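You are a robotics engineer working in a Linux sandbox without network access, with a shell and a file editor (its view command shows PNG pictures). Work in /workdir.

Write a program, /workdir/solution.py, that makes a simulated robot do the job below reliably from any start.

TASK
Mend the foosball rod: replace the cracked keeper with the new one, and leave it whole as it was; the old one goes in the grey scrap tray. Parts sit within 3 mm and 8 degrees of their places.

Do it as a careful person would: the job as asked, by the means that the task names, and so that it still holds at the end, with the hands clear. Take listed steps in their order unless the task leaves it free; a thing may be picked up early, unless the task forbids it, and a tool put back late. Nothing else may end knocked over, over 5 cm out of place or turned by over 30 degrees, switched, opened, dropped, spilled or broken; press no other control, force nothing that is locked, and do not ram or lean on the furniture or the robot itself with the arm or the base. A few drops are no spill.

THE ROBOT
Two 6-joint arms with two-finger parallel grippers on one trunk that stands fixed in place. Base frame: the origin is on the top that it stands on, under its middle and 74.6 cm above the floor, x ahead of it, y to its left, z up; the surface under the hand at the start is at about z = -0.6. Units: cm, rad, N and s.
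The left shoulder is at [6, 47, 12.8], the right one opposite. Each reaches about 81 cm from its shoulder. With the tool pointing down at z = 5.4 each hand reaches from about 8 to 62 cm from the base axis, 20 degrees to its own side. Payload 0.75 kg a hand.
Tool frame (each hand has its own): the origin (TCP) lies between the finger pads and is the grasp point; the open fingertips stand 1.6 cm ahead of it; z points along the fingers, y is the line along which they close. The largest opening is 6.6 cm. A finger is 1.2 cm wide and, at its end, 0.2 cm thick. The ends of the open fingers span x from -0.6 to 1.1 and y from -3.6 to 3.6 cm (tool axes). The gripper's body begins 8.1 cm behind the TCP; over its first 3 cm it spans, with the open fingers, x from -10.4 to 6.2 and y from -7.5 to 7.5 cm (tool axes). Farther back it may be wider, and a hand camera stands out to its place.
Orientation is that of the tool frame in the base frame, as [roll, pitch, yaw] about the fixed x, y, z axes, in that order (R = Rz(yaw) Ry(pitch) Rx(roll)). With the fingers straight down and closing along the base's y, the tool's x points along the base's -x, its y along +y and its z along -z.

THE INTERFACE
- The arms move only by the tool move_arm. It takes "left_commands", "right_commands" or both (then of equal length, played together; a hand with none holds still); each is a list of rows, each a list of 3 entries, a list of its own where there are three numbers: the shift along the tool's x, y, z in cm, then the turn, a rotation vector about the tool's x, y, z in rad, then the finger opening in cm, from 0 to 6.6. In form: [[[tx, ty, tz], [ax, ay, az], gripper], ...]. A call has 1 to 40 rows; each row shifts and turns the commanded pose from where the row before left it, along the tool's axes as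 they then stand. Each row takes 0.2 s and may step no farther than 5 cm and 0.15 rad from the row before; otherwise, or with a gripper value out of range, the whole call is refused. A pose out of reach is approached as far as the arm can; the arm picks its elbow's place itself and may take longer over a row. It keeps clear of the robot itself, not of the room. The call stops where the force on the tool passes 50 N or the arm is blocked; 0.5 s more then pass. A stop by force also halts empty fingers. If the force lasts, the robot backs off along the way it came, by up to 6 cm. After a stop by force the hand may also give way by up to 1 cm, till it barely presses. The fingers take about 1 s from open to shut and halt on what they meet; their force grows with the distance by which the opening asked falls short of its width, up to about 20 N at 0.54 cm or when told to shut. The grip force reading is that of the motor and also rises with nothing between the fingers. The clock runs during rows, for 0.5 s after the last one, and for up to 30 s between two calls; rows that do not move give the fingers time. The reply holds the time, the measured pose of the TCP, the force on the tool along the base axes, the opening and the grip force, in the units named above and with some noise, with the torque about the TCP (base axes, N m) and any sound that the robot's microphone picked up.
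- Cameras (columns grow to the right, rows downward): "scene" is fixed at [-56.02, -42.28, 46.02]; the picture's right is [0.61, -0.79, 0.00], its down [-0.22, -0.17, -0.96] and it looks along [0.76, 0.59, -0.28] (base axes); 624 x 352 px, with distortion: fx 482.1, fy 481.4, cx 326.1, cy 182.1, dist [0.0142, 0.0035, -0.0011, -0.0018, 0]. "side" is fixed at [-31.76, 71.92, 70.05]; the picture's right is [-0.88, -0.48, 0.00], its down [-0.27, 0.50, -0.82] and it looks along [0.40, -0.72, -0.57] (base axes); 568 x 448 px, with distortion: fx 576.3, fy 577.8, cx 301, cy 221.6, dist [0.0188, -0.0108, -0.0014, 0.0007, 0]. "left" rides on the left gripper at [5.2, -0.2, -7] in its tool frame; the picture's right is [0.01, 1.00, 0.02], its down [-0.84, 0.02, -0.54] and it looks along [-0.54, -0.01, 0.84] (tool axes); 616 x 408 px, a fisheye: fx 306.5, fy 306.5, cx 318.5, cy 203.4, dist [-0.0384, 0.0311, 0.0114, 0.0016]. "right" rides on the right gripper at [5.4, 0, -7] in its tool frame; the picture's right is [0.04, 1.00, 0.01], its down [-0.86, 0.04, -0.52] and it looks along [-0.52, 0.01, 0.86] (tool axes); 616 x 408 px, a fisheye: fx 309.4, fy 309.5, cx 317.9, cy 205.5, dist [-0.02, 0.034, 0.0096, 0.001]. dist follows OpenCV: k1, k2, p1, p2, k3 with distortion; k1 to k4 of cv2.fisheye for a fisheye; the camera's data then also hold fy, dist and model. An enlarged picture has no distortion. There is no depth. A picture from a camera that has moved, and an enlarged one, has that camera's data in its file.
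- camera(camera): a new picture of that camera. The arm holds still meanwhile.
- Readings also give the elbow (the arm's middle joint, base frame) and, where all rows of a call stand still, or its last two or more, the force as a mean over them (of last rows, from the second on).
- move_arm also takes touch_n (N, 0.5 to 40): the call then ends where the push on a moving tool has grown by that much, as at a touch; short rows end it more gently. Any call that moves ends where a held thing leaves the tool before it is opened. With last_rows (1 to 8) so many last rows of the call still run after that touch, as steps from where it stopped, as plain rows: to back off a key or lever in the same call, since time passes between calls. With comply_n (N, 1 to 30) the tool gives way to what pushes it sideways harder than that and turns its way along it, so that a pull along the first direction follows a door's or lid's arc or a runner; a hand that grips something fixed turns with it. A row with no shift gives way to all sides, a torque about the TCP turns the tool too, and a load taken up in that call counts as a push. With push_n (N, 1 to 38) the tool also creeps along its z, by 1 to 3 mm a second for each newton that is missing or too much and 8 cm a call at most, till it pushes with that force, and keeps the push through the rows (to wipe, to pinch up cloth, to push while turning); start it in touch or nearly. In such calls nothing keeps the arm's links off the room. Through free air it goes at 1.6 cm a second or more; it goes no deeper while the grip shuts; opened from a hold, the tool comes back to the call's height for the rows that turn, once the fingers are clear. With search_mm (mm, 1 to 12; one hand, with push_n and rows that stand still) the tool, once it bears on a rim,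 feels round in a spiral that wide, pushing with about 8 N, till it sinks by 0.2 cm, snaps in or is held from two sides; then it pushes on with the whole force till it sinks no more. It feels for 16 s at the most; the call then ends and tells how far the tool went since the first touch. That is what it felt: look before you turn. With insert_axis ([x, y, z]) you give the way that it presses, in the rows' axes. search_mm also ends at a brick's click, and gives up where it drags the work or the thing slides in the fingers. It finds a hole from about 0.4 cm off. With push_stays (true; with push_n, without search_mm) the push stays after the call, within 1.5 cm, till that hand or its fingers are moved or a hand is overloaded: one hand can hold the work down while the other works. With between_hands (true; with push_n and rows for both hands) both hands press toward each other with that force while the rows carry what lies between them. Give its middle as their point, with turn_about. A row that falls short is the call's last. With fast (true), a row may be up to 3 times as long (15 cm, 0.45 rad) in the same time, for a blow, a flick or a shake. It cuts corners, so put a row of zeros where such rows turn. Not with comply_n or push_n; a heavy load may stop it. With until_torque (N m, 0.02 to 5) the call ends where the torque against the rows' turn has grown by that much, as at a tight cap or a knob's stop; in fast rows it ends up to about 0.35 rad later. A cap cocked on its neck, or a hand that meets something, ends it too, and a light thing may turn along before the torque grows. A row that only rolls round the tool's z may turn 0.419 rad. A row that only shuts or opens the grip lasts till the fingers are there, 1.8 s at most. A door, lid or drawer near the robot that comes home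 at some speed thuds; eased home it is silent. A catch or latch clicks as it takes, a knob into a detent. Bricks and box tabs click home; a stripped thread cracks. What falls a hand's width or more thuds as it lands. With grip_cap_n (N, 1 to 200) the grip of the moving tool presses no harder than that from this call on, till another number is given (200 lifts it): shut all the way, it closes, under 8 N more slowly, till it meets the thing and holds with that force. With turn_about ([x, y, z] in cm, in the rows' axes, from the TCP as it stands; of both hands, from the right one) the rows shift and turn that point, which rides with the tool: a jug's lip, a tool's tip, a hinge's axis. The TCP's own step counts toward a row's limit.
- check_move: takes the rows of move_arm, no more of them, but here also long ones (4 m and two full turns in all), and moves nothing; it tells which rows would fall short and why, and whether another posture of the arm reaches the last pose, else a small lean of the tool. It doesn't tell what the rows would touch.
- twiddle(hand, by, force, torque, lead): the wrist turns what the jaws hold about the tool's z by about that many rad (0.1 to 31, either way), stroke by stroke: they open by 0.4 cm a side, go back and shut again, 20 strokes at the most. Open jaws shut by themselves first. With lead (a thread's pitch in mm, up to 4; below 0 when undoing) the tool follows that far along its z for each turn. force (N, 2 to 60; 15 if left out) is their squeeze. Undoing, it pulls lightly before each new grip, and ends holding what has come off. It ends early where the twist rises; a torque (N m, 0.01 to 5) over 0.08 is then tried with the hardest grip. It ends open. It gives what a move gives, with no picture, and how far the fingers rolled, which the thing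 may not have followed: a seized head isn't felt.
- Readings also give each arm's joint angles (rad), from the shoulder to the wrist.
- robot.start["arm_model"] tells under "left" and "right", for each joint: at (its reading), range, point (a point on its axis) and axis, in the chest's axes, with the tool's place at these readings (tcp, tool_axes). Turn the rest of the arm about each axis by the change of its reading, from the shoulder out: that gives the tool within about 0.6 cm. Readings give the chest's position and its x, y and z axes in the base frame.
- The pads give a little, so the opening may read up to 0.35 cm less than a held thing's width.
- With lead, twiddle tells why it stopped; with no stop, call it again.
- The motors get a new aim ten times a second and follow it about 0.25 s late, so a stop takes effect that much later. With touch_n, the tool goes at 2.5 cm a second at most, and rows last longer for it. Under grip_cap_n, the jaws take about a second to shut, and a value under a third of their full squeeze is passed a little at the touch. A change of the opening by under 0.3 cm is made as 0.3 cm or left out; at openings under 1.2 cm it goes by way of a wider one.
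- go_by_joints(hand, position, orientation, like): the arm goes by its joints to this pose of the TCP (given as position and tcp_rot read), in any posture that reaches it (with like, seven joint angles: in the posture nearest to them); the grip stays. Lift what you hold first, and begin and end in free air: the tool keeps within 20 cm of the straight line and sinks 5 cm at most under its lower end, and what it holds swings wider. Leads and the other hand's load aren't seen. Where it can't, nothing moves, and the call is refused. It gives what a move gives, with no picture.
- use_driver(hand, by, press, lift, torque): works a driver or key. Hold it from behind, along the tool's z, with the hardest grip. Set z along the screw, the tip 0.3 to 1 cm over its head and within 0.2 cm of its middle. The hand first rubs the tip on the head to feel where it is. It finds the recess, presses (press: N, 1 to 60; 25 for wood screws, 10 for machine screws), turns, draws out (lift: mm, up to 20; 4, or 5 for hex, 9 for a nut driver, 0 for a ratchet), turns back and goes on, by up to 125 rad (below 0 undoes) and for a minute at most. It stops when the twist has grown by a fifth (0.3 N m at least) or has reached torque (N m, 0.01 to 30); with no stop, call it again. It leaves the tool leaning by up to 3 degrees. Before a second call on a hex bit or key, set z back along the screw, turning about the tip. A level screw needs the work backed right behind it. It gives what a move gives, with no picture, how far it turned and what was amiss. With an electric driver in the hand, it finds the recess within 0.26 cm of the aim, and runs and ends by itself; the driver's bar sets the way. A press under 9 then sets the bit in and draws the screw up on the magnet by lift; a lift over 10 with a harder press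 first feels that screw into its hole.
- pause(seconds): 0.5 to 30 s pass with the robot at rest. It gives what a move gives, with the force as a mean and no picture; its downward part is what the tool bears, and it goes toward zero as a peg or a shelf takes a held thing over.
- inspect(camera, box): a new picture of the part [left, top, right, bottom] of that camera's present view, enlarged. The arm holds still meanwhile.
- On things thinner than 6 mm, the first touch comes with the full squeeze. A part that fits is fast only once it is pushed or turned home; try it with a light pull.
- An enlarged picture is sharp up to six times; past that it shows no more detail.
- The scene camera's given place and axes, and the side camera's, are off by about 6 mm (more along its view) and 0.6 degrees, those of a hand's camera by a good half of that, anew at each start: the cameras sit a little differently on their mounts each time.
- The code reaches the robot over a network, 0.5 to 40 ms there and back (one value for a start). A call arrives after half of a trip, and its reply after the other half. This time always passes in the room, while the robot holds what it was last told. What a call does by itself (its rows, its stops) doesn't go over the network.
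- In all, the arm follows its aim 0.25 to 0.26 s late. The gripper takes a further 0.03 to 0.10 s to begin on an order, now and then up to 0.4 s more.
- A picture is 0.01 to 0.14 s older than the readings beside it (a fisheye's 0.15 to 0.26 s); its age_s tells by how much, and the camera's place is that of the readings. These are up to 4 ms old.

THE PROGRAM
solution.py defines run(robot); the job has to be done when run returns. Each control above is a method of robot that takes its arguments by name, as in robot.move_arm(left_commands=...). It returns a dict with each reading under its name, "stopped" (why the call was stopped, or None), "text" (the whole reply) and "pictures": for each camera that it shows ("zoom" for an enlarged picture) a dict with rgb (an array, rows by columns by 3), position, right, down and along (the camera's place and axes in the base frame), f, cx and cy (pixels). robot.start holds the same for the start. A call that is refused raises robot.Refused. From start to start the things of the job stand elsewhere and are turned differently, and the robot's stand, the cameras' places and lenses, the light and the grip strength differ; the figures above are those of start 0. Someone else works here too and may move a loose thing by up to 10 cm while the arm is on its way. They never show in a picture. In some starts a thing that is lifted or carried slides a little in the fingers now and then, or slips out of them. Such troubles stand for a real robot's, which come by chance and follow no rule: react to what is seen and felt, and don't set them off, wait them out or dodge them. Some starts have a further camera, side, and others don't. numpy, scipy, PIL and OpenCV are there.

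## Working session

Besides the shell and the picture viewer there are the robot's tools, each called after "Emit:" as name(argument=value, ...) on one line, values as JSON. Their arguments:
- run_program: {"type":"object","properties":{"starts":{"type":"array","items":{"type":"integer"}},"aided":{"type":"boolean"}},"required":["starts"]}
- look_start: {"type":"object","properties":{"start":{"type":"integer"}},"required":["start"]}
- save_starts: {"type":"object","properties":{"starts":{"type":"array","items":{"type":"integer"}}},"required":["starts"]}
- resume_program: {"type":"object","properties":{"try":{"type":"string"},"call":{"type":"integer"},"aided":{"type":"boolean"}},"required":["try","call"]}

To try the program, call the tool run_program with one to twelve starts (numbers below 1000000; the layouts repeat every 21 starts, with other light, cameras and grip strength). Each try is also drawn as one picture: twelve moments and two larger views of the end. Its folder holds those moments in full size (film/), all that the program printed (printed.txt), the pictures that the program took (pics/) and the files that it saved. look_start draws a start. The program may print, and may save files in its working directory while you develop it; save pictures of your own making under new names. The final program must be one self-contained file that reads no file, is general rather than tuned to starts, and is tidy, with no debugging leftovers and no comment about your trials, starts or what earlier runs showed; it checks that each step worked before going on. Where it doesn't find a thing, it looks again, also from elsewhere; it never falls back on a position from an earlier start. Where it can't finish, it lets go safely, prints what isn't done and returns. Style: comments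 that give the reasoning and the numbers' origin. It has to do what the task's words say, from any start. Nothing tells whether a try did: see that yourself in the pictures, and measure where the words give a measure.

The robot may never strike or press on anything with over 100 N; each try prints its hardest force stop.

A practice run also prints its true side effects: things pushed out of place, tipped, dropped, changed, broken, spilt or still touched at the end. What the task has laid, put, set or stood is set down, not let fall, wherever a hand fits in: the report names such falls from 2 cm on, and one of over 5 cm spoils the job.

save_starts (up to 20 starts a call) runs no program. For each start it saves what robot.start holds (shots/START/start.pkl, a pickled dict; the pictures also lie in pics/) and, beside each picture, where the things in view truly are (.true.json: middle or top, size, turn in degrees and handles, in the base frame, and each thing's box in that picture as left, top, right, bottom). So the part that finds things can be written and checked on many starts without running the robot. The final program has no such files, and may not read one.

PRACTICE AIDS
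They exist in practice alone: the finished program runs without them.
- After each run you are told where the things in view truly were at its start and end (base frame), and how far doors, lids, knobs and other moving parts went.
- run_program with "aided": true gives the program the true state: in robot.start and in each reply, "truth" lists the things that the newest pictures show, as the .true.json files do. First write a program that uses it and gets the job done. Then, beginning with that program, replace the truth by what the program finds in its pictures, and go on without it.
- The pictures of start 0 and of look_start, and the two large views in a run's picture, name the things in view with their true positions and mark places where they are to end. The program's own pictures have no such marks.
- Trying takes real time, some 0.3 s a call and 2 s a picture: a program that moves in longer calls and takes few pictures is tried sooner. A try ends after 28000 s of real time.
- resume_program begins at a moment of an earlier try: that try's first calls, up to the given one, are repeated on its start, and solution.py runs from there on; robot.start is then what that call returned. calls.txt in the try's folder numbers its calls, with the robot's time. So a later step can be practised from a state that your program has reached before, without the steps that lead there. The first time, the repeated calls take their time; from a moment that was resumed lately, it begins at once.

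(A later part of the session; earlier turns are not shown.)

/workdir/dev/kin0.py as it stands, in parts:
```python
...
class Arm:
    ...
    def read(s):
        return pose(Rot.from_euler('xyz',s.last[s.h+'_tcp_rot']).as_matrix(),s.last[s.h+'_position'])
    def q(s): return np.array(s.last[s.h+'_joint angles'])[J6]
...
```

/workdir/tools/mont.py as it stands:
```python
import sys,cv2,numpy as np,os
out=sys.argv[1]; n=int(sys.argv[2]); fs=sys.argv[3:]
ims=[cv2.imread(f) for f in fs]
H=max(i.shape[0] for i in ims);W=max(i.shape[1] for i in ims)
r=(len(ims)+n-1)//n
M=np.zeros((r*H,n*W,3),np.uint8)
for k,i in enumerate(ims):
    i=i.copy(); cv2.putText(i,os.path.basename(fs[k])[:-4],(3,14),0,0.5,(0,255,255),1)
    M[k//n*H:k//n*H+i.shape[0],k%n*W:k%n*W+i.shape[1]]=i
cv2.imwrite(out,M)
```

View /workdir/pics/a.png

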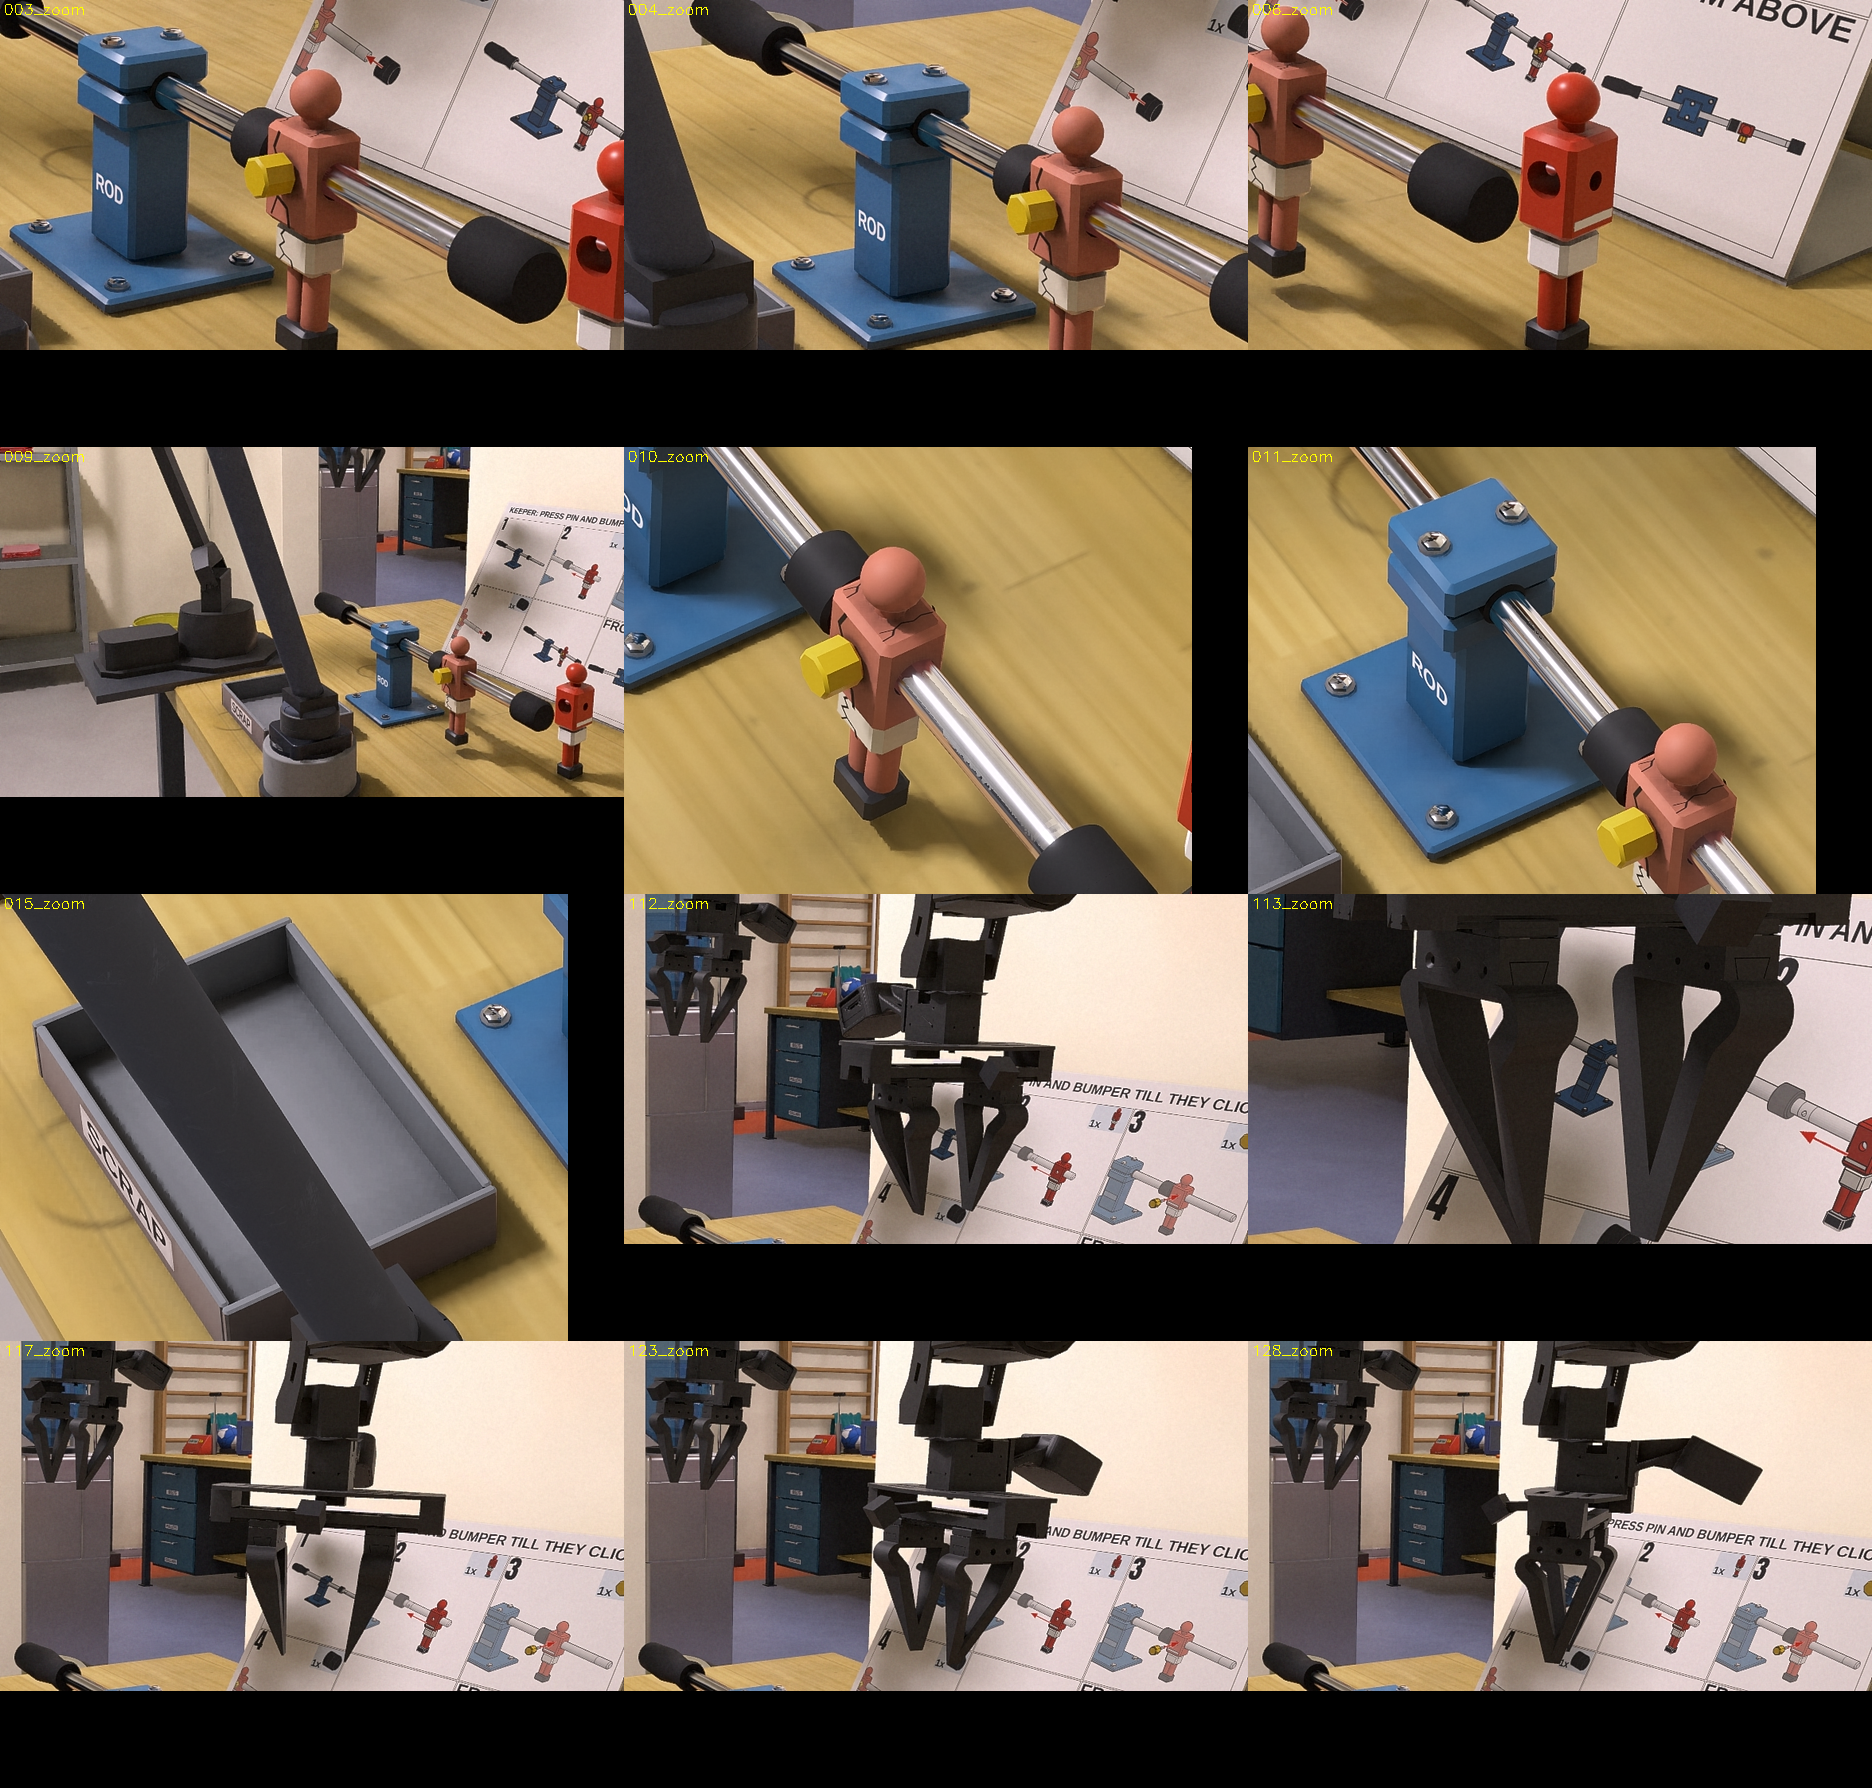

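View /workdir/pics/b.png

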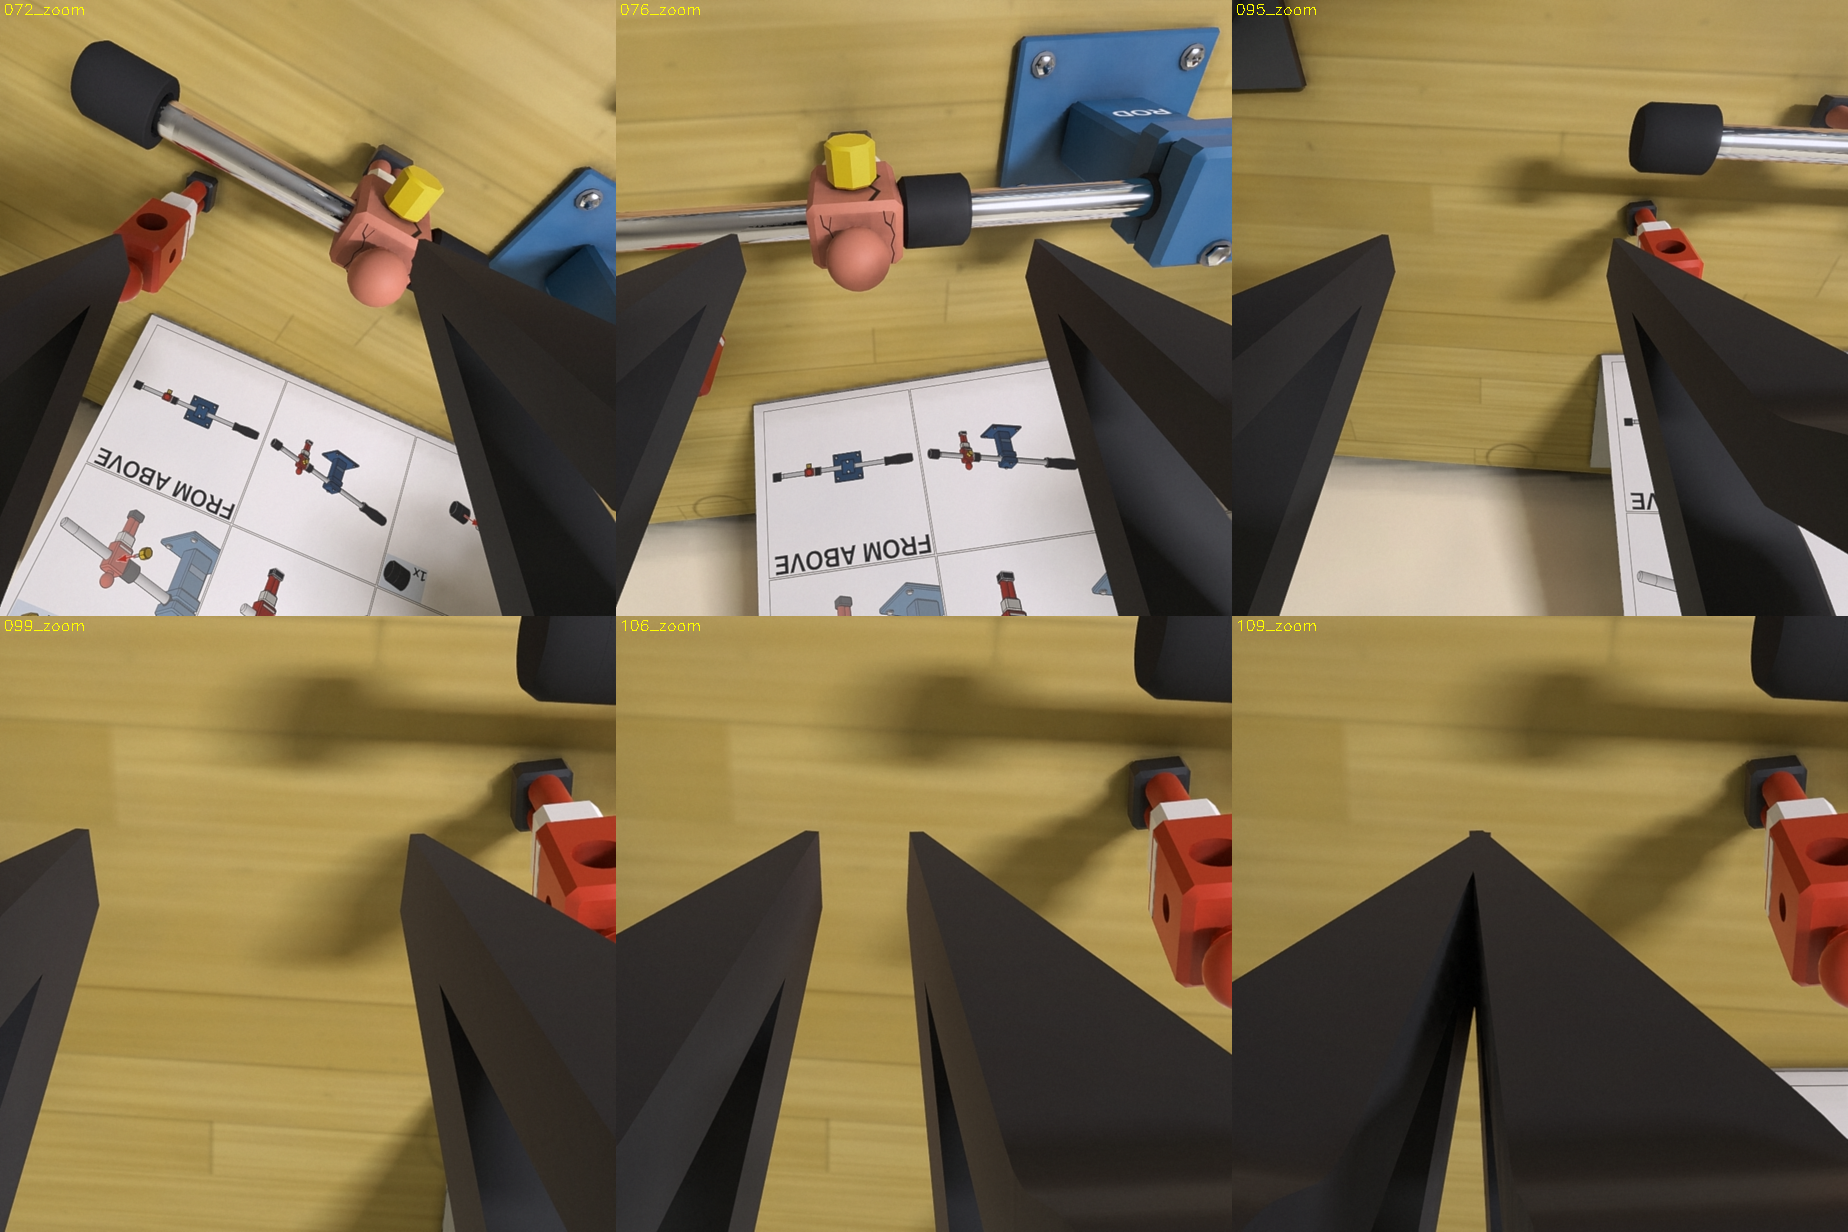

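```bash
mkdir -p /workdir/src; cd /workdir; cat > src/a_geom.py <<'E'
import cv2
import numpy as np
from scipy.spatial import ConvexHull
from scipy.spatial.transform import Rotation

X, Y, Z = np.eye(3)
DEG = np.pi / 180


# ---------------------------------------------------------------------------
# Poses are 4 x 4 matrices; small motions are 6-vectors (shift in cm, turn in rad).
# ---------------------------------------------------------------------------

def turn(vector):
    return Rotation.from_rotvec(vector).as_matrix()


def turn_vector(matrix):
    return Rotation.from_matrix(matrix).as_rotvec()


def pose(axes=np.eye(3), place=(0, 0, 0)):
    result = np.eye(4)
    result[:3, :3], result[:3, 3] = axes, place
    return result


def shift(place):
    return pose(place=place)


def spin(vector):
    return pose(turn(vector))


def inv(frame):
    return pose(frame[:3, :3].T, -frame[:3, :3].T @ frame[:3, 3])


def apply(frame, points):
    return np.asarray(points) @ frame[:3, :3].T + frame[:3, 3]


def nudged(frame, motion):
    """The frame after a small motion given in its own axes."""
    return frame @ pose(turn(motion[3:]), motion[:3])


def offset(frame, other):
    """The motion, in the frame's own axes, that takes it to the other."""
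    step = inv(frame) @ other
    return np.r_[step[:3, 3], turn_vector(step[:3, :3])]


def adjoint(frame):
    """Maps a small motion in the frame's axes to the same motion in its parent's."""
    result = np.zeros((6, 6))
    result[:3, :3] = result[3:, 3:] = frame[:3, :3]
    result[:3, 3:] = np.cross(frame[:3, 3], frame[:3, :3].T).T
    return result


def length(vectors):
    return np.linalg.norm(vectors, axis=-1)


def unit(vectors):
    return vectors / (length(vectors)[..., None] + 1e-12)


# ---------------------------------------------------------------------------
# Shapes: unions of convex solids, whose edges are matched to the pictures.
# ---------------------------------------------------------------------------

class Solid:
    """The convex hull of some points, in one colour (None: it only hides things)."""

    def __init__(self, points, colour):
        hull = ConvexHull(points)
        self.colour = colour
        self.corners = hull.points[hull.vertices]
        self.middle = (self.corners.min(0) + self.corners.max(0)) / 2
        self.radius = length(self.corners - self.middle).max()
        self.planes = np.unique(hull.equations.round(6), axis=0)
        face, side = np.nonzero(hull.neighbors > np.arange(len(hull.neighbors))[:, None])
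        # An edge is its two ends and the normals of the two faces that meet there.
        edges = np.stack([hull.points[hull.simplices[face, (side + 1) % 3]],
                          hull.points[hull.simplices[face, (side + 2) % 3]],
                          hull.equations[face, :3],
                          hull.equations[hull.neighbors[face, side], :3]], axis=1)
        self.edges = edges[length(edges[:, 2] - edges[:, 3]) > 1e-4]

    def entry(self, eye, rays):
        """How far each unit ray from the eye runs before it enters (inf: it misses)."""
        result = np.full(len(rays), np.inf)
        near = length(np.cross(rays, self.middle - eye)) < self.radius
        # Shrunk by 0.04 mm, so that a solid doesn't hide its own outline.
        height = self.planes[:, :3] @ eye + self.planes[:, 3] + 0.004
        rate = rays[near] @ self.planes[:, :3].T + 1e-12
        first = np.where(rate < 0, -height / rate, -np.inf).max(1)
        last = np.where(rate > 0, -height / rate, np.inf).min(1)
        result[near] = np.where((first < last) & (last > 0), first, np.inf)
        return result

    def distance(self, points):
        """A lower bound on the points' distance from the solid; below 0 inside."""
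        return (points @ self.planes[:, :3].T + self.planes[:, 3]).max(-1)


def block(xs, ys, zs, colour, bevel=0.0):
    low, high = np.array([xs, ys, zs], float).T
    signs = np.array([[a, b, c] for a in (-1, 1) for b in (-1, 1) for c in (-1, 1)])
    halves = (high - low) / 2 - bevel * (1 - np.eye(3))
    return Solid(((low + high) / 2 + signs[:, None] * halves).reshape(-1, 3), colour)


def ring(axis, height, radius, sides=36, middle=(0, 0, 0)):
    angles = (np.arange(sides)[:, None] + 0.5) * 2 * np.pi / sides
    across = np.cos(angles) * np.roll(axis, 1) + np.sin(angles) * np.roll(axis, 2)
    return np.asarray(middle) + height * axis + radius * across


def turned(axis, profile, colour, sides=36, middle=(0, 0, 0)):
    """A solid of revolution; the profile lists (height, radius)."""
    return Solid(np.vstack([ring(axis, h, r, sides, middle) for h, r in profile]), colour)


def ball(middle, radius, colour):
    angles = np.linspace(0.1, np.pi - 0.1, 14)
    return turned(Z, zip(radius * np.cos(angles), radius * np.sin(angles)), colour, 24, middle)


def rim(points, normal):
    """A closed line on a face, such as a hole's mouth, in the form of edges."""
    normals = np.tile(normal, (len(points), 1))
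    return np.stack([points, np.roll(points, 1, axis=0), normals, normals], axis=1)


class Shape:
    def __init__(self, solids, rims=()):
        self.solids = solids
        drawn = [s for s in solids if s.colour]
        self.edges = np.concatenate([np.zeros((0, 4, 3))] + [s.edges for s in drawn] + list(rims))
        self.colours = np.array([s.colour for s in drawn for _ in s.edges]
                                + ["rim" for line in rims for _ in line], "U8")
        self.middles = np.array([s.middle for s in drawn for _ in s.edges]
                                + [line[:, 0].mean(0) for line in rims for _ in line])
        # Facets of round parts meet at under 20 degrees and draw no line.
        bend = length(self.edges[:, 2] - self.edges[:, 3])
        self.sharp = (bend > 20 * DEG) | (self.colours == "rim")
        self.corners = np.vstack([s.corners for s in solids])
E
cat > dev/dims.py <<'E'
import sys;sys.path[:0]=['/workdir/src','/workdir/dev']
from a_geom import *
import json,os
D=dict(tx=1.8,ty=1.4,tz0=-2.75,tz1=1.75,tb=.3,nr=.75,hz=3.2,hr=1.25,sx=1.45,sy=1.1,sz0=-4.5,sz1=-2.95,sb=.2,lx=.6,lr=.55,fx=1.3,fy=1.0,fz0=-8.65,fz1=-7.3,fb=.2,bore=.92,hole=.45,
 pr=.95,py0=-3.15,py1=-1.45,pb=.15,
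 cr=1.45,cx0=-4.5,cx1=-1.85,cb=.2,rr=.8,
 br=1.6,bx0=10.85,bx1=14.25,bb0=.2,bb1=.3,
 mx=-12,plx=5,ply=5,plz0=-10,plz1=-9.4,plb=.15,colx=1.8,coly=1.8,colb=.25,kx=2.2,ky=2.4,kz0=-1.8,kz1=-.1,kz2=.1,kz3=1.7,kb=.25,boltx=3.7,bolty=3.7,boltr=.6)
if os.path.exists('/workdir/dev/dims.json'): D.update(json.load(open('/workdir/dev/dims.json')))
def keeper(d,col):
    g=type('g',(),d)
    return Shape([block((-g.tx,g.tx),(-g.ty,g.ty),(g.tz0,g.tz1),col,g.tb),turned(Z,[(g.tz1,g.nr),(2.6,g.nr)],col),ball((0,0,g.hz),g.hr,col),
      block((-g.sx,g.sx),(-g.sy,g.sy),(g.sz0,g.sz1),'white',g.sb),*[turned(Z,[(g.fz1,g.lr),(g.sz0,g.lr)],col,24,(s*g.lx,0,0)) for s in (-1,1)],
      block((-g.fx,g.fx),(-g.fy,g.fy),(g.fz0,g.fz1),'black',g.fb)],
      [rim(ring(X,s*g.tx,g.bore),s*X) for s in (-1,1)]+[rim(ring(Y,s*g.ty,g.hole),s*Y) for s in (-1,1)])
def pin(d):
    g=type('g',(),d)
    return Shape([turned(Y,[(g.py0,g.pr-g.pb),(g.py0+g.pb,g.pr),(g.py1-g.pb,g.pr),(g.py1,g.pr-g.pb)],'yellow',8)])
def bumper(d):
    g=type('g',(),d)
    return Shape([turned(X,[(g.bx0,g.br-g.bb0),(g.bx0+g.bb0,g.br),(g.bx1-g.bb1,g.br),(g.bx1,g.br-g.bb1)],'black')])
def stand(d):
    g=type('g',(),d);m=g.mx
    return Shape([turned(X,[(g.cx0,g.cr-g.cb),(g.cx0+g.cb,g.cr),(g.cx1-g.cb,g.cr),(g.cx1,g.cr-g.cb)],'black'),turned(X,[(-24,g.rr),(13,g.rr)],'steel'),
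      block((m-g.plx,m+g.plx),(-g.ply,g.ply),(g.plz0,g.plz1),'blue',g.plb),block((m-g.colx,m+g.colx),(-g.coly,g.coly),(g.plz1-.3,g.kz0+.3),'blue',g.colb),
      block((m-g.kx,m+g.kx),(-g.ky,g.ky),(g.kz0,g.kz1),'blue',g.kb),block((m-g.kx,m+g.kx),(-g.ky,g.ky),(g.kz2,g.kz3),'blue',g.kb)])
def campose(p): return pose(Rotation.from_matrix(np.column_stack([p['right'],p['down'],p['along']])).as_matrix(),p['position'])
def proj(p,P): return P[...,:2]/np.maximum(P[...,2:],.5)*p['f']+[p['cx'],p['cy']]
def outline(p,C,bodies,gap=4):
    """bodies: list of (shape,T). returns dict arrays"""
    out=[]
    for b,(sh,T) in enumerate(bodies):
        if not len(sh.edges): continue
        M=inv(C)@T;eye=inv(M)[:3,3];E=sh.edges;to=eye-E[:,0]
        f1=(to*E[:,2]).sum(1)>0;f2=(to*E[:,3]).sum(1)>0
        idx=np.nonzero((f1!=f2)|(f1&f2&sh.sharp))[0]
        A,B=apply(M,E[idx,0]),apply(M,E[idx,1])
        L=np.minimum(length(proj(p,A)-proj(p,B)),900);cum=np.cumsum(L);s=np.arange(gap/2,cum[-1],gap);k=np.searchsorted(cum,s);t=(cum[k]-s)/L[k]
        P=A[k]+(B-A)[k]*t[:,None];uv=proj(p,P);d=unit(proj(p,P+unit(B-A)[k]*.01)-uv);n=d[:,::-1]*[1,-1]
        n*=np.sign(((uv-proj(p,P+.01*unit(apply(M,sh.middles[idx[k]])-P)))*n).sum(1))[:,None]
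        H,W=p['rgb'].shape[:2];ok=(P[:,2]>1)&(uv[:,0]>3)&(uv[:,0]<W-4)&(uv[:,1]>3)&(uv[:,1]<H-4)
        out.append(dict(b=np.full(ok.sum(),b),e=idx[k][ok],t=t[ok],P=P[ok],uv=uv[ok],n=n[ok],sil=(f1!=f2)[idx[k]][ok],col=sh.colours[idx[k]][ok]))
    o={k:np.concatenate([x[k] for x in out]) for k in out[0]}
    dist=length(o['P']);ok=np.ones(len(dist),bool)
    for sh,T in bodies:
        M=inv(T)@C;rays=unit(o['P'])@M[:3,:3].T
        for s in sh.solids: ok&=s.entry(M[:3,3],rays)>dist-.02
    return {k:v[ok] for k,v in o.items()}
def draw(p,o,scale=1):
    im=cv2.resize(p['rgb'][:,:,::-1],None,fx=scale,fy=scale,interpolation=cv2.INTER_CUBIC)
    for u,s in zip(o['uv'],o['sil']):
        a=np.round((u+.5)*scale-.5).astype(int);im[a[1],a[0]]=(0,255,0) if s else (255,255,0)
    return im
def cands(img,o,L):
    s=np.arange(-L-1,L+1.01,.5);t=o['n'][:,::-1]*[1,-1]
    prof=0
    for a in (-1,0,1):
        g=(o['uv'][:,None]+a*t[:,None]+s[None,:,None]*o['n'][:,None]).astype(np.float32)
        prof=prof+cv2.remap(img,g[...,0],g[...,1],cv2.INTER_LINEAR,borderMode=cv2.BORDER_REPLICATE)/3
    G=length(prof[:,2:]-prof[:,:-2]);s=s[1:-1]
    pk=(G[:,1:-1]>=G[:,2:])&(G[:,1:-1]>G[:,:-2]);den=G[:,2:]+G[:,:-2]-2*G[:,1:-1]
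    pos=s[1:-1]+np.where(pk,.25*(G[:,:-2]-G[:,2:])/np.minimum(den,-1e-6),0)
    g=G[:,1:-1];return pos,pk*g**2/(g**2+12**2)
def shiftsearch(p,o,R):
    img=cv2.GaussianBlur(p['rgb'].astype(np.float32),(0,0),1);gx=cv2.Sobel(img,-1,1,0)/8;gy=cv2.Sobel(img,-1,0,1)/8
    maps=[]
    for k in range(8):
        c,s=np.cos(k*np.pi/8),np.sin(k*np.pi/8);a=length(gx*c+gy*s);b=length(gy*c-gx*s);m=a**2/(a**2+9*b**2+100)
        maps.append(np.pad(cv2.GaussianBlur(cv2.dilate(m,np.ones((5,5))),(0,0),2),R+60))
    maps=np.array(maps);sel=o['sil']&(o['col']!='steel');uv=o['uv'][sel][::2];n=o['n'][sel][::2];k=np.round(np.arctan2(n[:,1],n[:,0])/(np.pi/8)).astype(int)%8
    best=(-1,);c=uv.mean(0)
    for sc in (.94,.97,1,1.03,1.06):
      for an in np.radians([-6,-4,-2,0,2,4,6]):
        A=sc*np.array([[np.cos(an),-np.sin(an)],[np.sin(an),np.cos(an)]]);w=np.round((uv-c)@A.T+c).astype(int)+60
        S=0
        for (x,y),kk in zip(w,k):
            m=maps[kk,max(y,0):y+2*R+1:2,max(x,0):x+2*R+1:2]
            if m.shape==(R+1,R+1): S=S+m
        j=np.unravel_index(S.argmax(),S.shape)
        if S.max()>best[0]: best=(S.max(),A,np.array([j[1],j[0]])*2-R)
    return (o['uv']-c)@best[1].T+c+best[2]-o['uv']
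def jac(p,P):
    z=P[:,2];Jp=np.zeros((len(P),2,3));Jp[:,0,0]=Jp[:,1,1]=p['f']/z;Jp[:,:,2]=-p['f']*P[:,:2]/z[:,None]**2
    return np.concatenate([Jp,np.cross(P[:,None],Jp)],2)
def fitcam(p,C,bodies,R=50,prior=(.6,.06),coarse=True):
    W0=np.diag([prior[0]**-2]*3+[prior[1]**-2]*3);C0=C
    if coarse:
        o=outline(p,C,bodies);d=shiftsearch(p,o,R);J=-jac(p,o['P']).reshape(-1,6);C=nudged(C,np.linalg.solve(J.T@J/len(J)+W0,J.T@d.ravel()/len(J)))
    img=cv2.GaussianBlur(p['rgb'].astype(np.float32),(0,0),.7)
    for L in ((12,8,5,3) if coarse else (4,3)):
        o=outline(p,C,bodies);pos,w=cands(img,o,L);J=-np.einsum('ni,nij->nj',o['n'],jac(p,o['P']));x=np.zeros(6)
        ws=np.where(o['sil'],1,.5)*np.where(o['col']=='steel',.2,1)
        for sg in np.geomspace(L/2,L/4,6):
            r=pos-(J@x)[:,None];k=w*np.exp(-r**2/2/sg**2);k/=k.sum(1,keepdims=True)+.1;k*=ws[:,None]/sg**2/5
            x=np.linalg.solve(J.T@(J*k.sum(1)[:,None])+W0,J.T@(k*pos).sum(1)-W0@offset(C0,C))
        C=nudged(C,x)
    return C,((w*(np.abs(r)<1.2)).max(1)>.2)[o['sil']].mean()
E
cat > dev/fit1.py <<'E'
from dims import *
import pickle
L=pickle.load(open('/workdir/runs/005_start15/log.pkl','rb'));pics=[l for l in L['log'] if l['kind']=='pic']
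F=pose(turn(Z*-94*DEG),[19.03,-1.47,9.28])
B=[(stand(D),F),(keeper(D,'pink'),F),(pin(D),F),(bumper(D),F),(keeper(D,'red'),pose(turn(Z*6*DEG),[26.6,-12.2,7.93]))]
ims=[]
for i in [0,7,8,3,36,38]:
    p=pics[i]['pic'];C,q=fitcam(p,campose(p),B);print(i,q,offset(campose(p),C).round(3));cv2.imwrite(f'/workdir/pics/f{i}.png',draw(p,outline(p,C,B,2)))
E
cd dev; python3 fit1.py; cd ..; python3 tools/mont.py pics/a.png 3 pics/f{0,7,8,3,36,38}.png
```

```text
0 0.4860335195530726 [ 0.842 -0.808  1.517  0.005 -0.006  0.002]
7 0.5053475935828877 [0.179 0.804 0.035 0.008 0.007 0.001]
8 0.3524229074889868 [ 0.196 -0.79   0.253 -0.003  0.009  0.018]
3 0.6683587140439933 [ 2.810e-01 -9.620e-01  1.787e+00  1.000e-03  1.000e-03 -3.000e-03]
36 0.5045513654096229 [-0.338 -0.063  0.803  0.045 -0.01   0.026]
38 0.33060747663551404 [-0.555  0.035 -0.177  0.016 -0.013  0.04 ]
```

View /workdir/pics/a.png

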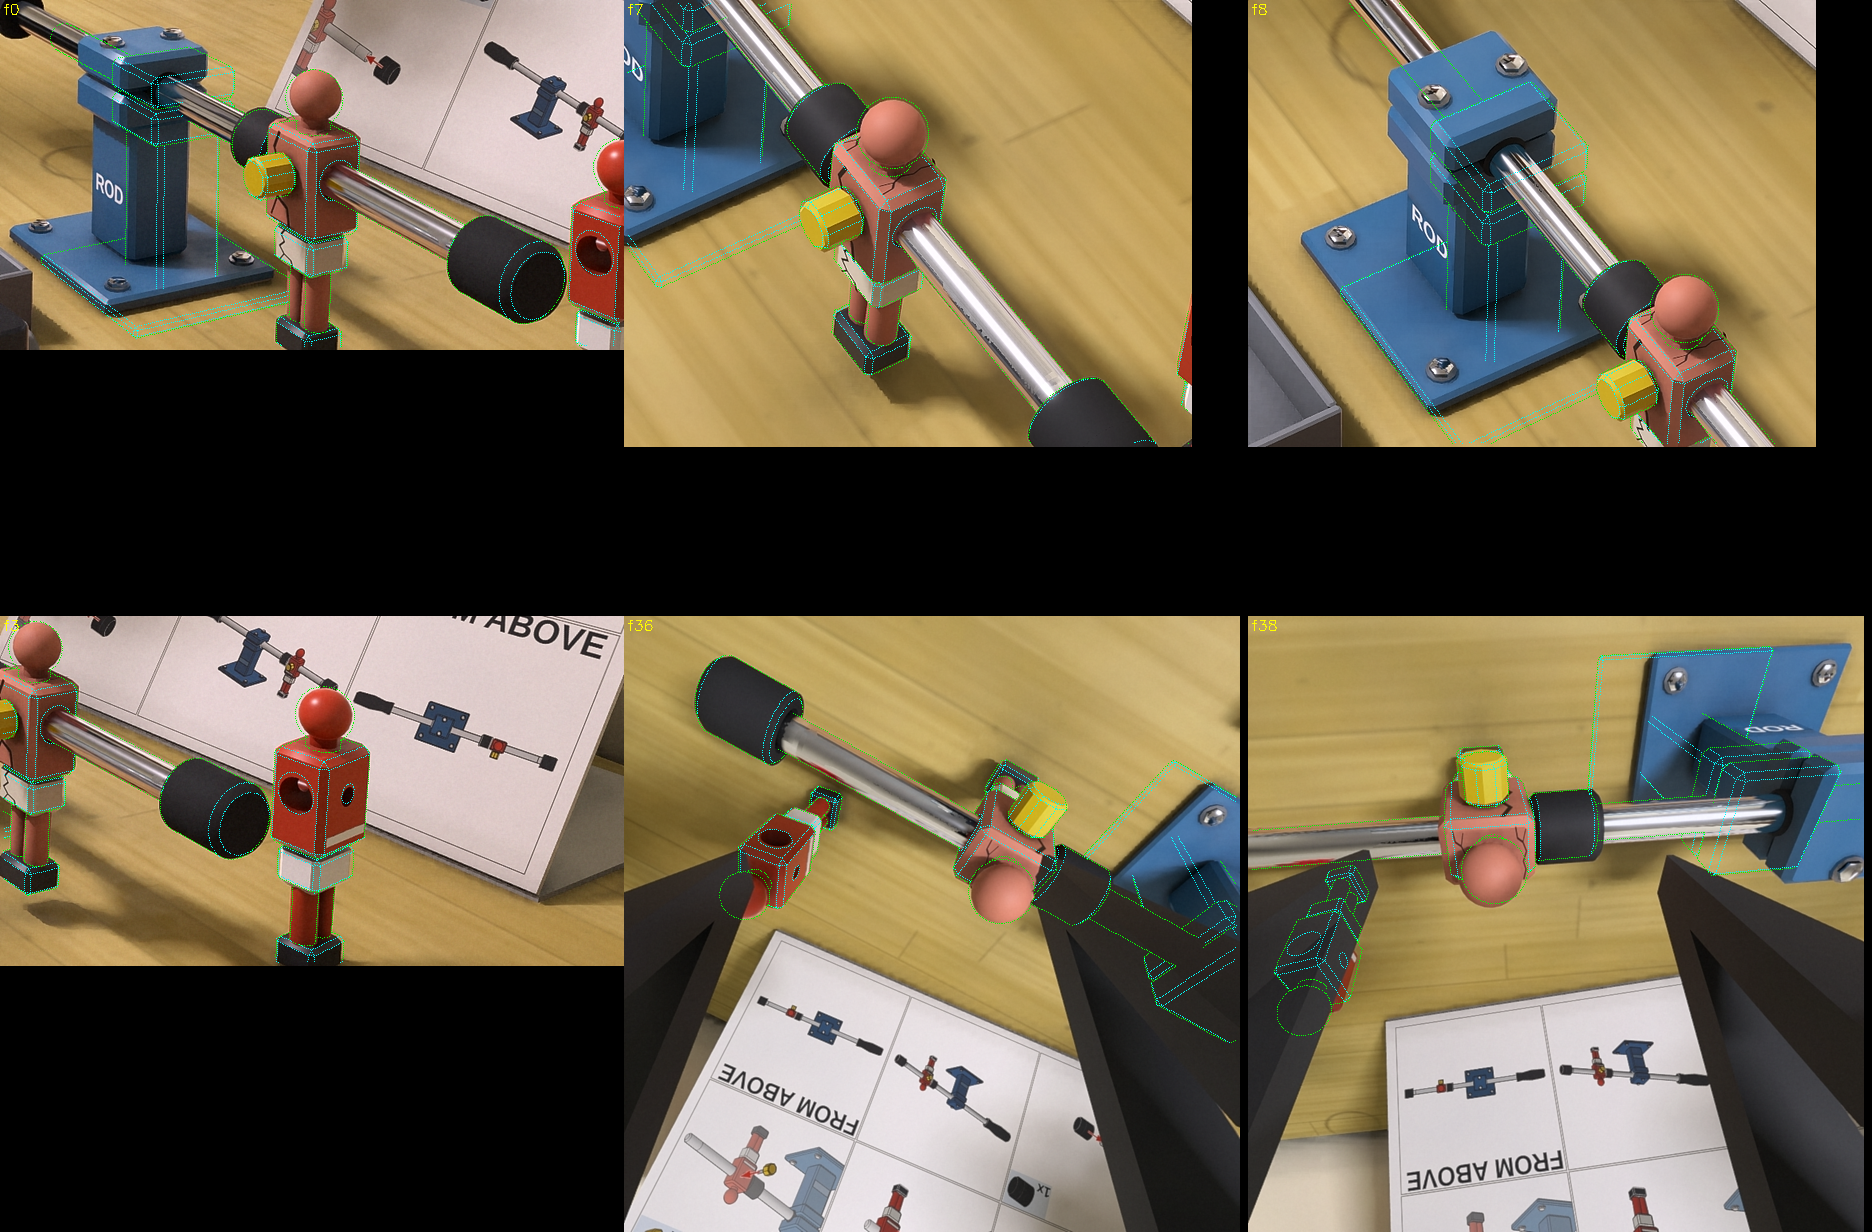

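```bash
cd /workdir; cat >> dev/dims.py <<'E'
from scipy.spatial import cKDTree
def dvert(make,d,keys):
    """d(edge ends)/d(param): dict key->array (E,2,3)"""
    s0=make(d);out={}
    for k in keys:
        e=dict(d);e[k]+=1e-3;s1=make(e)
        if s1.corners.shape==s0.corners.shape and np.allclose(s1.corners,s0.corners,atol=1e-9,rtol=0): continue
        dd,j=cKDTree(s1.corners).query(np.round(s0.edges[:,:2],9));g=(s1.corners[j]-s0.edges[:,:2])/1e-3
        r=s0.colours=='rim';g[r]=0;out[k]=g
    r=s0.colours=='rim'
    if r.any():
      for k in keys:
        e=dict(d);e[k]+=1e-3;s1=make(e);g=(s1.edges[s1.colours=='rim',:2]-s0.edges[r,:2])/1e-3
        if np.abs(g).max()>0: out.setdefault(k,np.zeros((len(r),2,3)))[r]=g
    return s0,out
def bundle(views,makes,d,keys,Ls,nfree=0,prior=.5,hook=None):
    """views: dict(p,C,bodies=[(makename,T,freeidx or None)]); free body poses shared"""
    for L in Ls:
        S={n:dvert(m,d,keys) for n,m in makes.items()};n=len(keys)+6*nfree;H=np.eye(n)/prior**2;g=np.zeros(n);keep=[];qs=[]
        for v in views:
            p,C=v['p'],v['C'];B=[(S[nm][0],T) for nm,T,_ in v['bodies']];o=outline(p,C,B)
            img=cv2.GaussianBlur(p['rgb'].astype(np.float32),(0,0),.7);pos,w=cands(img,o,L)
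            sg=L/3;k=w*np.exp(-pos**2/2/sg**2);k/=k.sum(1,keepdims=True)+.1;qs.append(((w*(np.abs(pos)<1.2)).max(1)>.2)[o['sil']].mean())
            k*=(np.where(o['sil'],1,.5)*np.where(o['col']=='steel',.2,1))[:,None]/sg**2/5;W=k.sum(1);y=(k*pos).sum(1)
            Jn=np.einsum('ni,nij->nj',o['n'],jac(p,o['P']));Jc=-Jn;Jd=np.zeros((len(W),n))
            for b,(nm,T,fi) in enumerate(v['bodies']):
                m=o['b']==b;M=inv(C)@T
                for kk,G in S[nm][1].items():
                    e=G[o['e'][m]];t=o['t'][m][:,None];Jd[m,keys.index(kk)]=(((e[:,0]*(1-t)+e[:,1]*t)@M[:3,:3].T)*Jn[m,:3]).sum(1)
                if fi is not None and fi>=0: Jd[m,len(keys)+6*fi:len(keys)+6*fi+6]=Jn[m]@adjoint(M)
            pr=v.get('prior',(.6,.06));W0=np.diag([pr[0]**-2]*3+[pr[1]**-2]*3)
            A=np.linalg.inv(Jc.T@(Jc*W[:,None])+W0);Bm=Jc.T@(Jd*W[:,None]);gc=Jc.T@y-W0@offset(v.get('C0',campose(p)),C)
            H+=Jd.T@(Jd*W[:,None])-Bm.T@A@Bm;g+=Jd.T@y-Bm.T@A@gc;keep.append((A,Bm,gc))
        x=np.linalg.solve(H,g)*1.5
        for v,(A,Bm,gc),q in zip(views,keep,qs):
            v['C']=nudged(v['C'],A@(gc*1.5-Bm@x));v['q']=q;v['cov']=A
            v['bodies']=[(nm,T if fi is None else nudged(T,x[len(keys)+6*fi:len(keys)+6*fi+6]),fi) for nm,T,fi in v['bodies']]
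        for i,kk in enumerate(keys): d[kk]+=x[i]
        print(L,'q',np.mean(qs).round(3),np.min(qs).round(3),'max step',np.abs(x).max().round(3),flush=True)
def finger0(s,gap,col=None):
    return Solid([[x,s*(gap/2+y),z] for z,w,t in ((1.7,.85,.4),(-4.3,3.2,2.4),(-8,3.2,2.4)) for x in (-w,w) for y in (-.25,t)],col)
def tool(rep,h): return pose(Rotation.from_euler('xyz',rep[h+'_tcp_rot']).as_matrix(),rep[h+'_position'])
E
cat > dev/fit1.py <<'E'
from dims import *
import pickle
L=pickle.load(open('/workdir/runs/005_start15/log.pkl','rb'));pics=[l for l in L['log'] if l['kind']=='pic']
F=pose(turn(Z*-94*DEG),[19.03,-1.47,9.28]);N=pose(turn(Z*6*DEG),[26.6,-12.2,7.93])
D.update(mx=-14,coly=1.6,colx=1.7,kx=2.0,ky=2.3,kz3=2.0,hr=1.2)
makes=dict(stand=stand,old=lambda d:keeper(d,'pink'),pin=pin,bumper=bumper,fing=lambda d:Shape([finger0(s,6.6) for s in (-1,1)]))
views=[]
for i,l in enumerate(pics):
    if l['tag']=='cal' or i in (0,1,2,3,4,7,8,9,10,11):
        b=[('stand',F,None),('old',F,None),('pin',F,None),('bumper',F,None),('old',N,0)]
        if l['tag']=='cal': b.append(('fing',tool(l['rep'],l['h']),None))
        p=l['pic'];C,q=fitcam(p,campose(p),[(makes[n](D),T) for n,T,_ in b])
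        if l['tag']=='cal': b[-1]=('fing',C@inv(campose(p))@b[-1][1],None)
        views.append(dict(p=p,C=C,bodies=b,i=i,prior=(.6,.06) if l['tag']=='cal' else (.6,.01)))
keys=[k for k in D if k not in ('bx1','fz0','plz0')]
bundle(views,makes,D,keys,[12,10,8,8,6,6,5,5,4,4,3,3,3,2,2],1)
print({k:round(float(v),3) for k,v in D.items()});json.dump(D,open('dims.json','w'))
print([round(float(v['q']),2) for v in views])
pickle.dump([{k:v[k] for k in ('C','i','q','cov')} for v in views],open('views15.pkl','wb'))
for v in views:
    if v['i'] in (0,7,8,3,36,38): cv2.imwrite(f"/workdir/pics/f{v['i']}.png",draw(v['p'],outline(v['p'],v['C'],[(makes[n](D),T) for n,T,_ in v['bodies']],3)))
E
cd dev; time python3 fit1.py; cd ..; python3 tools/mont.py pics/a.png 2 pics/f{8,3,7,38}.png
```

```text
12 q 0.635 0.364 max step 0.349
10 q 0.687 0.312 max step 0.075
8 q 0.699 0.324 max step 0.153
8 q 0.717 0.342 max step 0.055
6 q 0.72 0.362 max step 0.055
6 q 0.731 0.372 max step 0.09
5 q 0.741 0.363 max step 0.035
5 q 0.754 0.376 max step 0.028
4 q 0.761 0.393 max step 0.02
4 q 0.768 0.4 max step 0.019
3 q 0.768 0.399 max step 0.021
3 q 0.775 0.416 max step 0.022
3 q 0.775 0.427 max step 0.016
2 q 0.775 0.413 max step 0.022
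2 q 0.773 0.409 max step 0.013
{'tx': 1.802, 'ty': 1.402, 'tz0': -2.643, 'tz1': 1.958, 'tb': 0.306, 'nr': 0.587, 'hz': 3.342, 'hr': 1.141, 'sx': 1.406, 'sy': 1.053, 'sz0': -4.647, 'sz1': -2.634, 'sb': 0.301, 'lx': 0.539, 'lr': 0.619, 'fx': 1.197, 'fy': 0.994, 'fz0': -8.65, 'fz1': -7.247, 'fb': 0.202, 'bore': 0.837, 'hole': 0.432, 'pr': 0.976, 'py0': -3.113, 'py1': -1.536, 'pb': 0.117, 'cr': 1.487, 'cx0': -4.595, 'cx1': -1.829, 'cb': 0.201, 'rr': 0.711, 'br': 1.592, 'bx0': 10.874, 'bx1': 14.25, 'bb0': 0.023, 'bb1': 0.257, 'mx': -14.637, 'plx': 5.038, 'ply': 4.818, 'plz0': -10.0, 'plz1': -9.509, 'plb': -0.168, 'colx': 1.812, 'coly': 1.786, 'colb': 0.297, 'kx': 2.19, 'ky': 2.527, 'kz0': -1.901, 'kz1': -0.061, 'kz2': 0.148, 'kz3': 1.979, 'kb': 0.298, 'boltx': 3.7, 'bolty': 3.7, 'boltr': 0.6}
[0.76, 0.74, 0.84, 0.91, 0.89, 0.84, 0.61, 0.9, 0.94, 0.77, 0.77, 0.94, 0.82, 0.92, 0.88, 0.87, 0.87, 0.85, 0.9, 0.95, 0.93, 0.93, 0.93, 0.86, 0.95, 0.87, 0.89, 0.87, 0.92, 0.87, 0.87, 0.87, 0.77, 0.74, 0.76, 0.81, 0.86, 0.79, 0.81, 0.58, 0.56, 0.81, 0.52, 0.76, 0.69, 0.86, 0.79, 0.48, 0.79, 0.76, 0.46, 0.67, 0.49, 0.65, 0.66, 0.55, 0.6, 0.62, 0.54, 0.41, 0.7, 0.73]
real	0m39.440s
user	0m50.879s
sys	0m1.016s
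```

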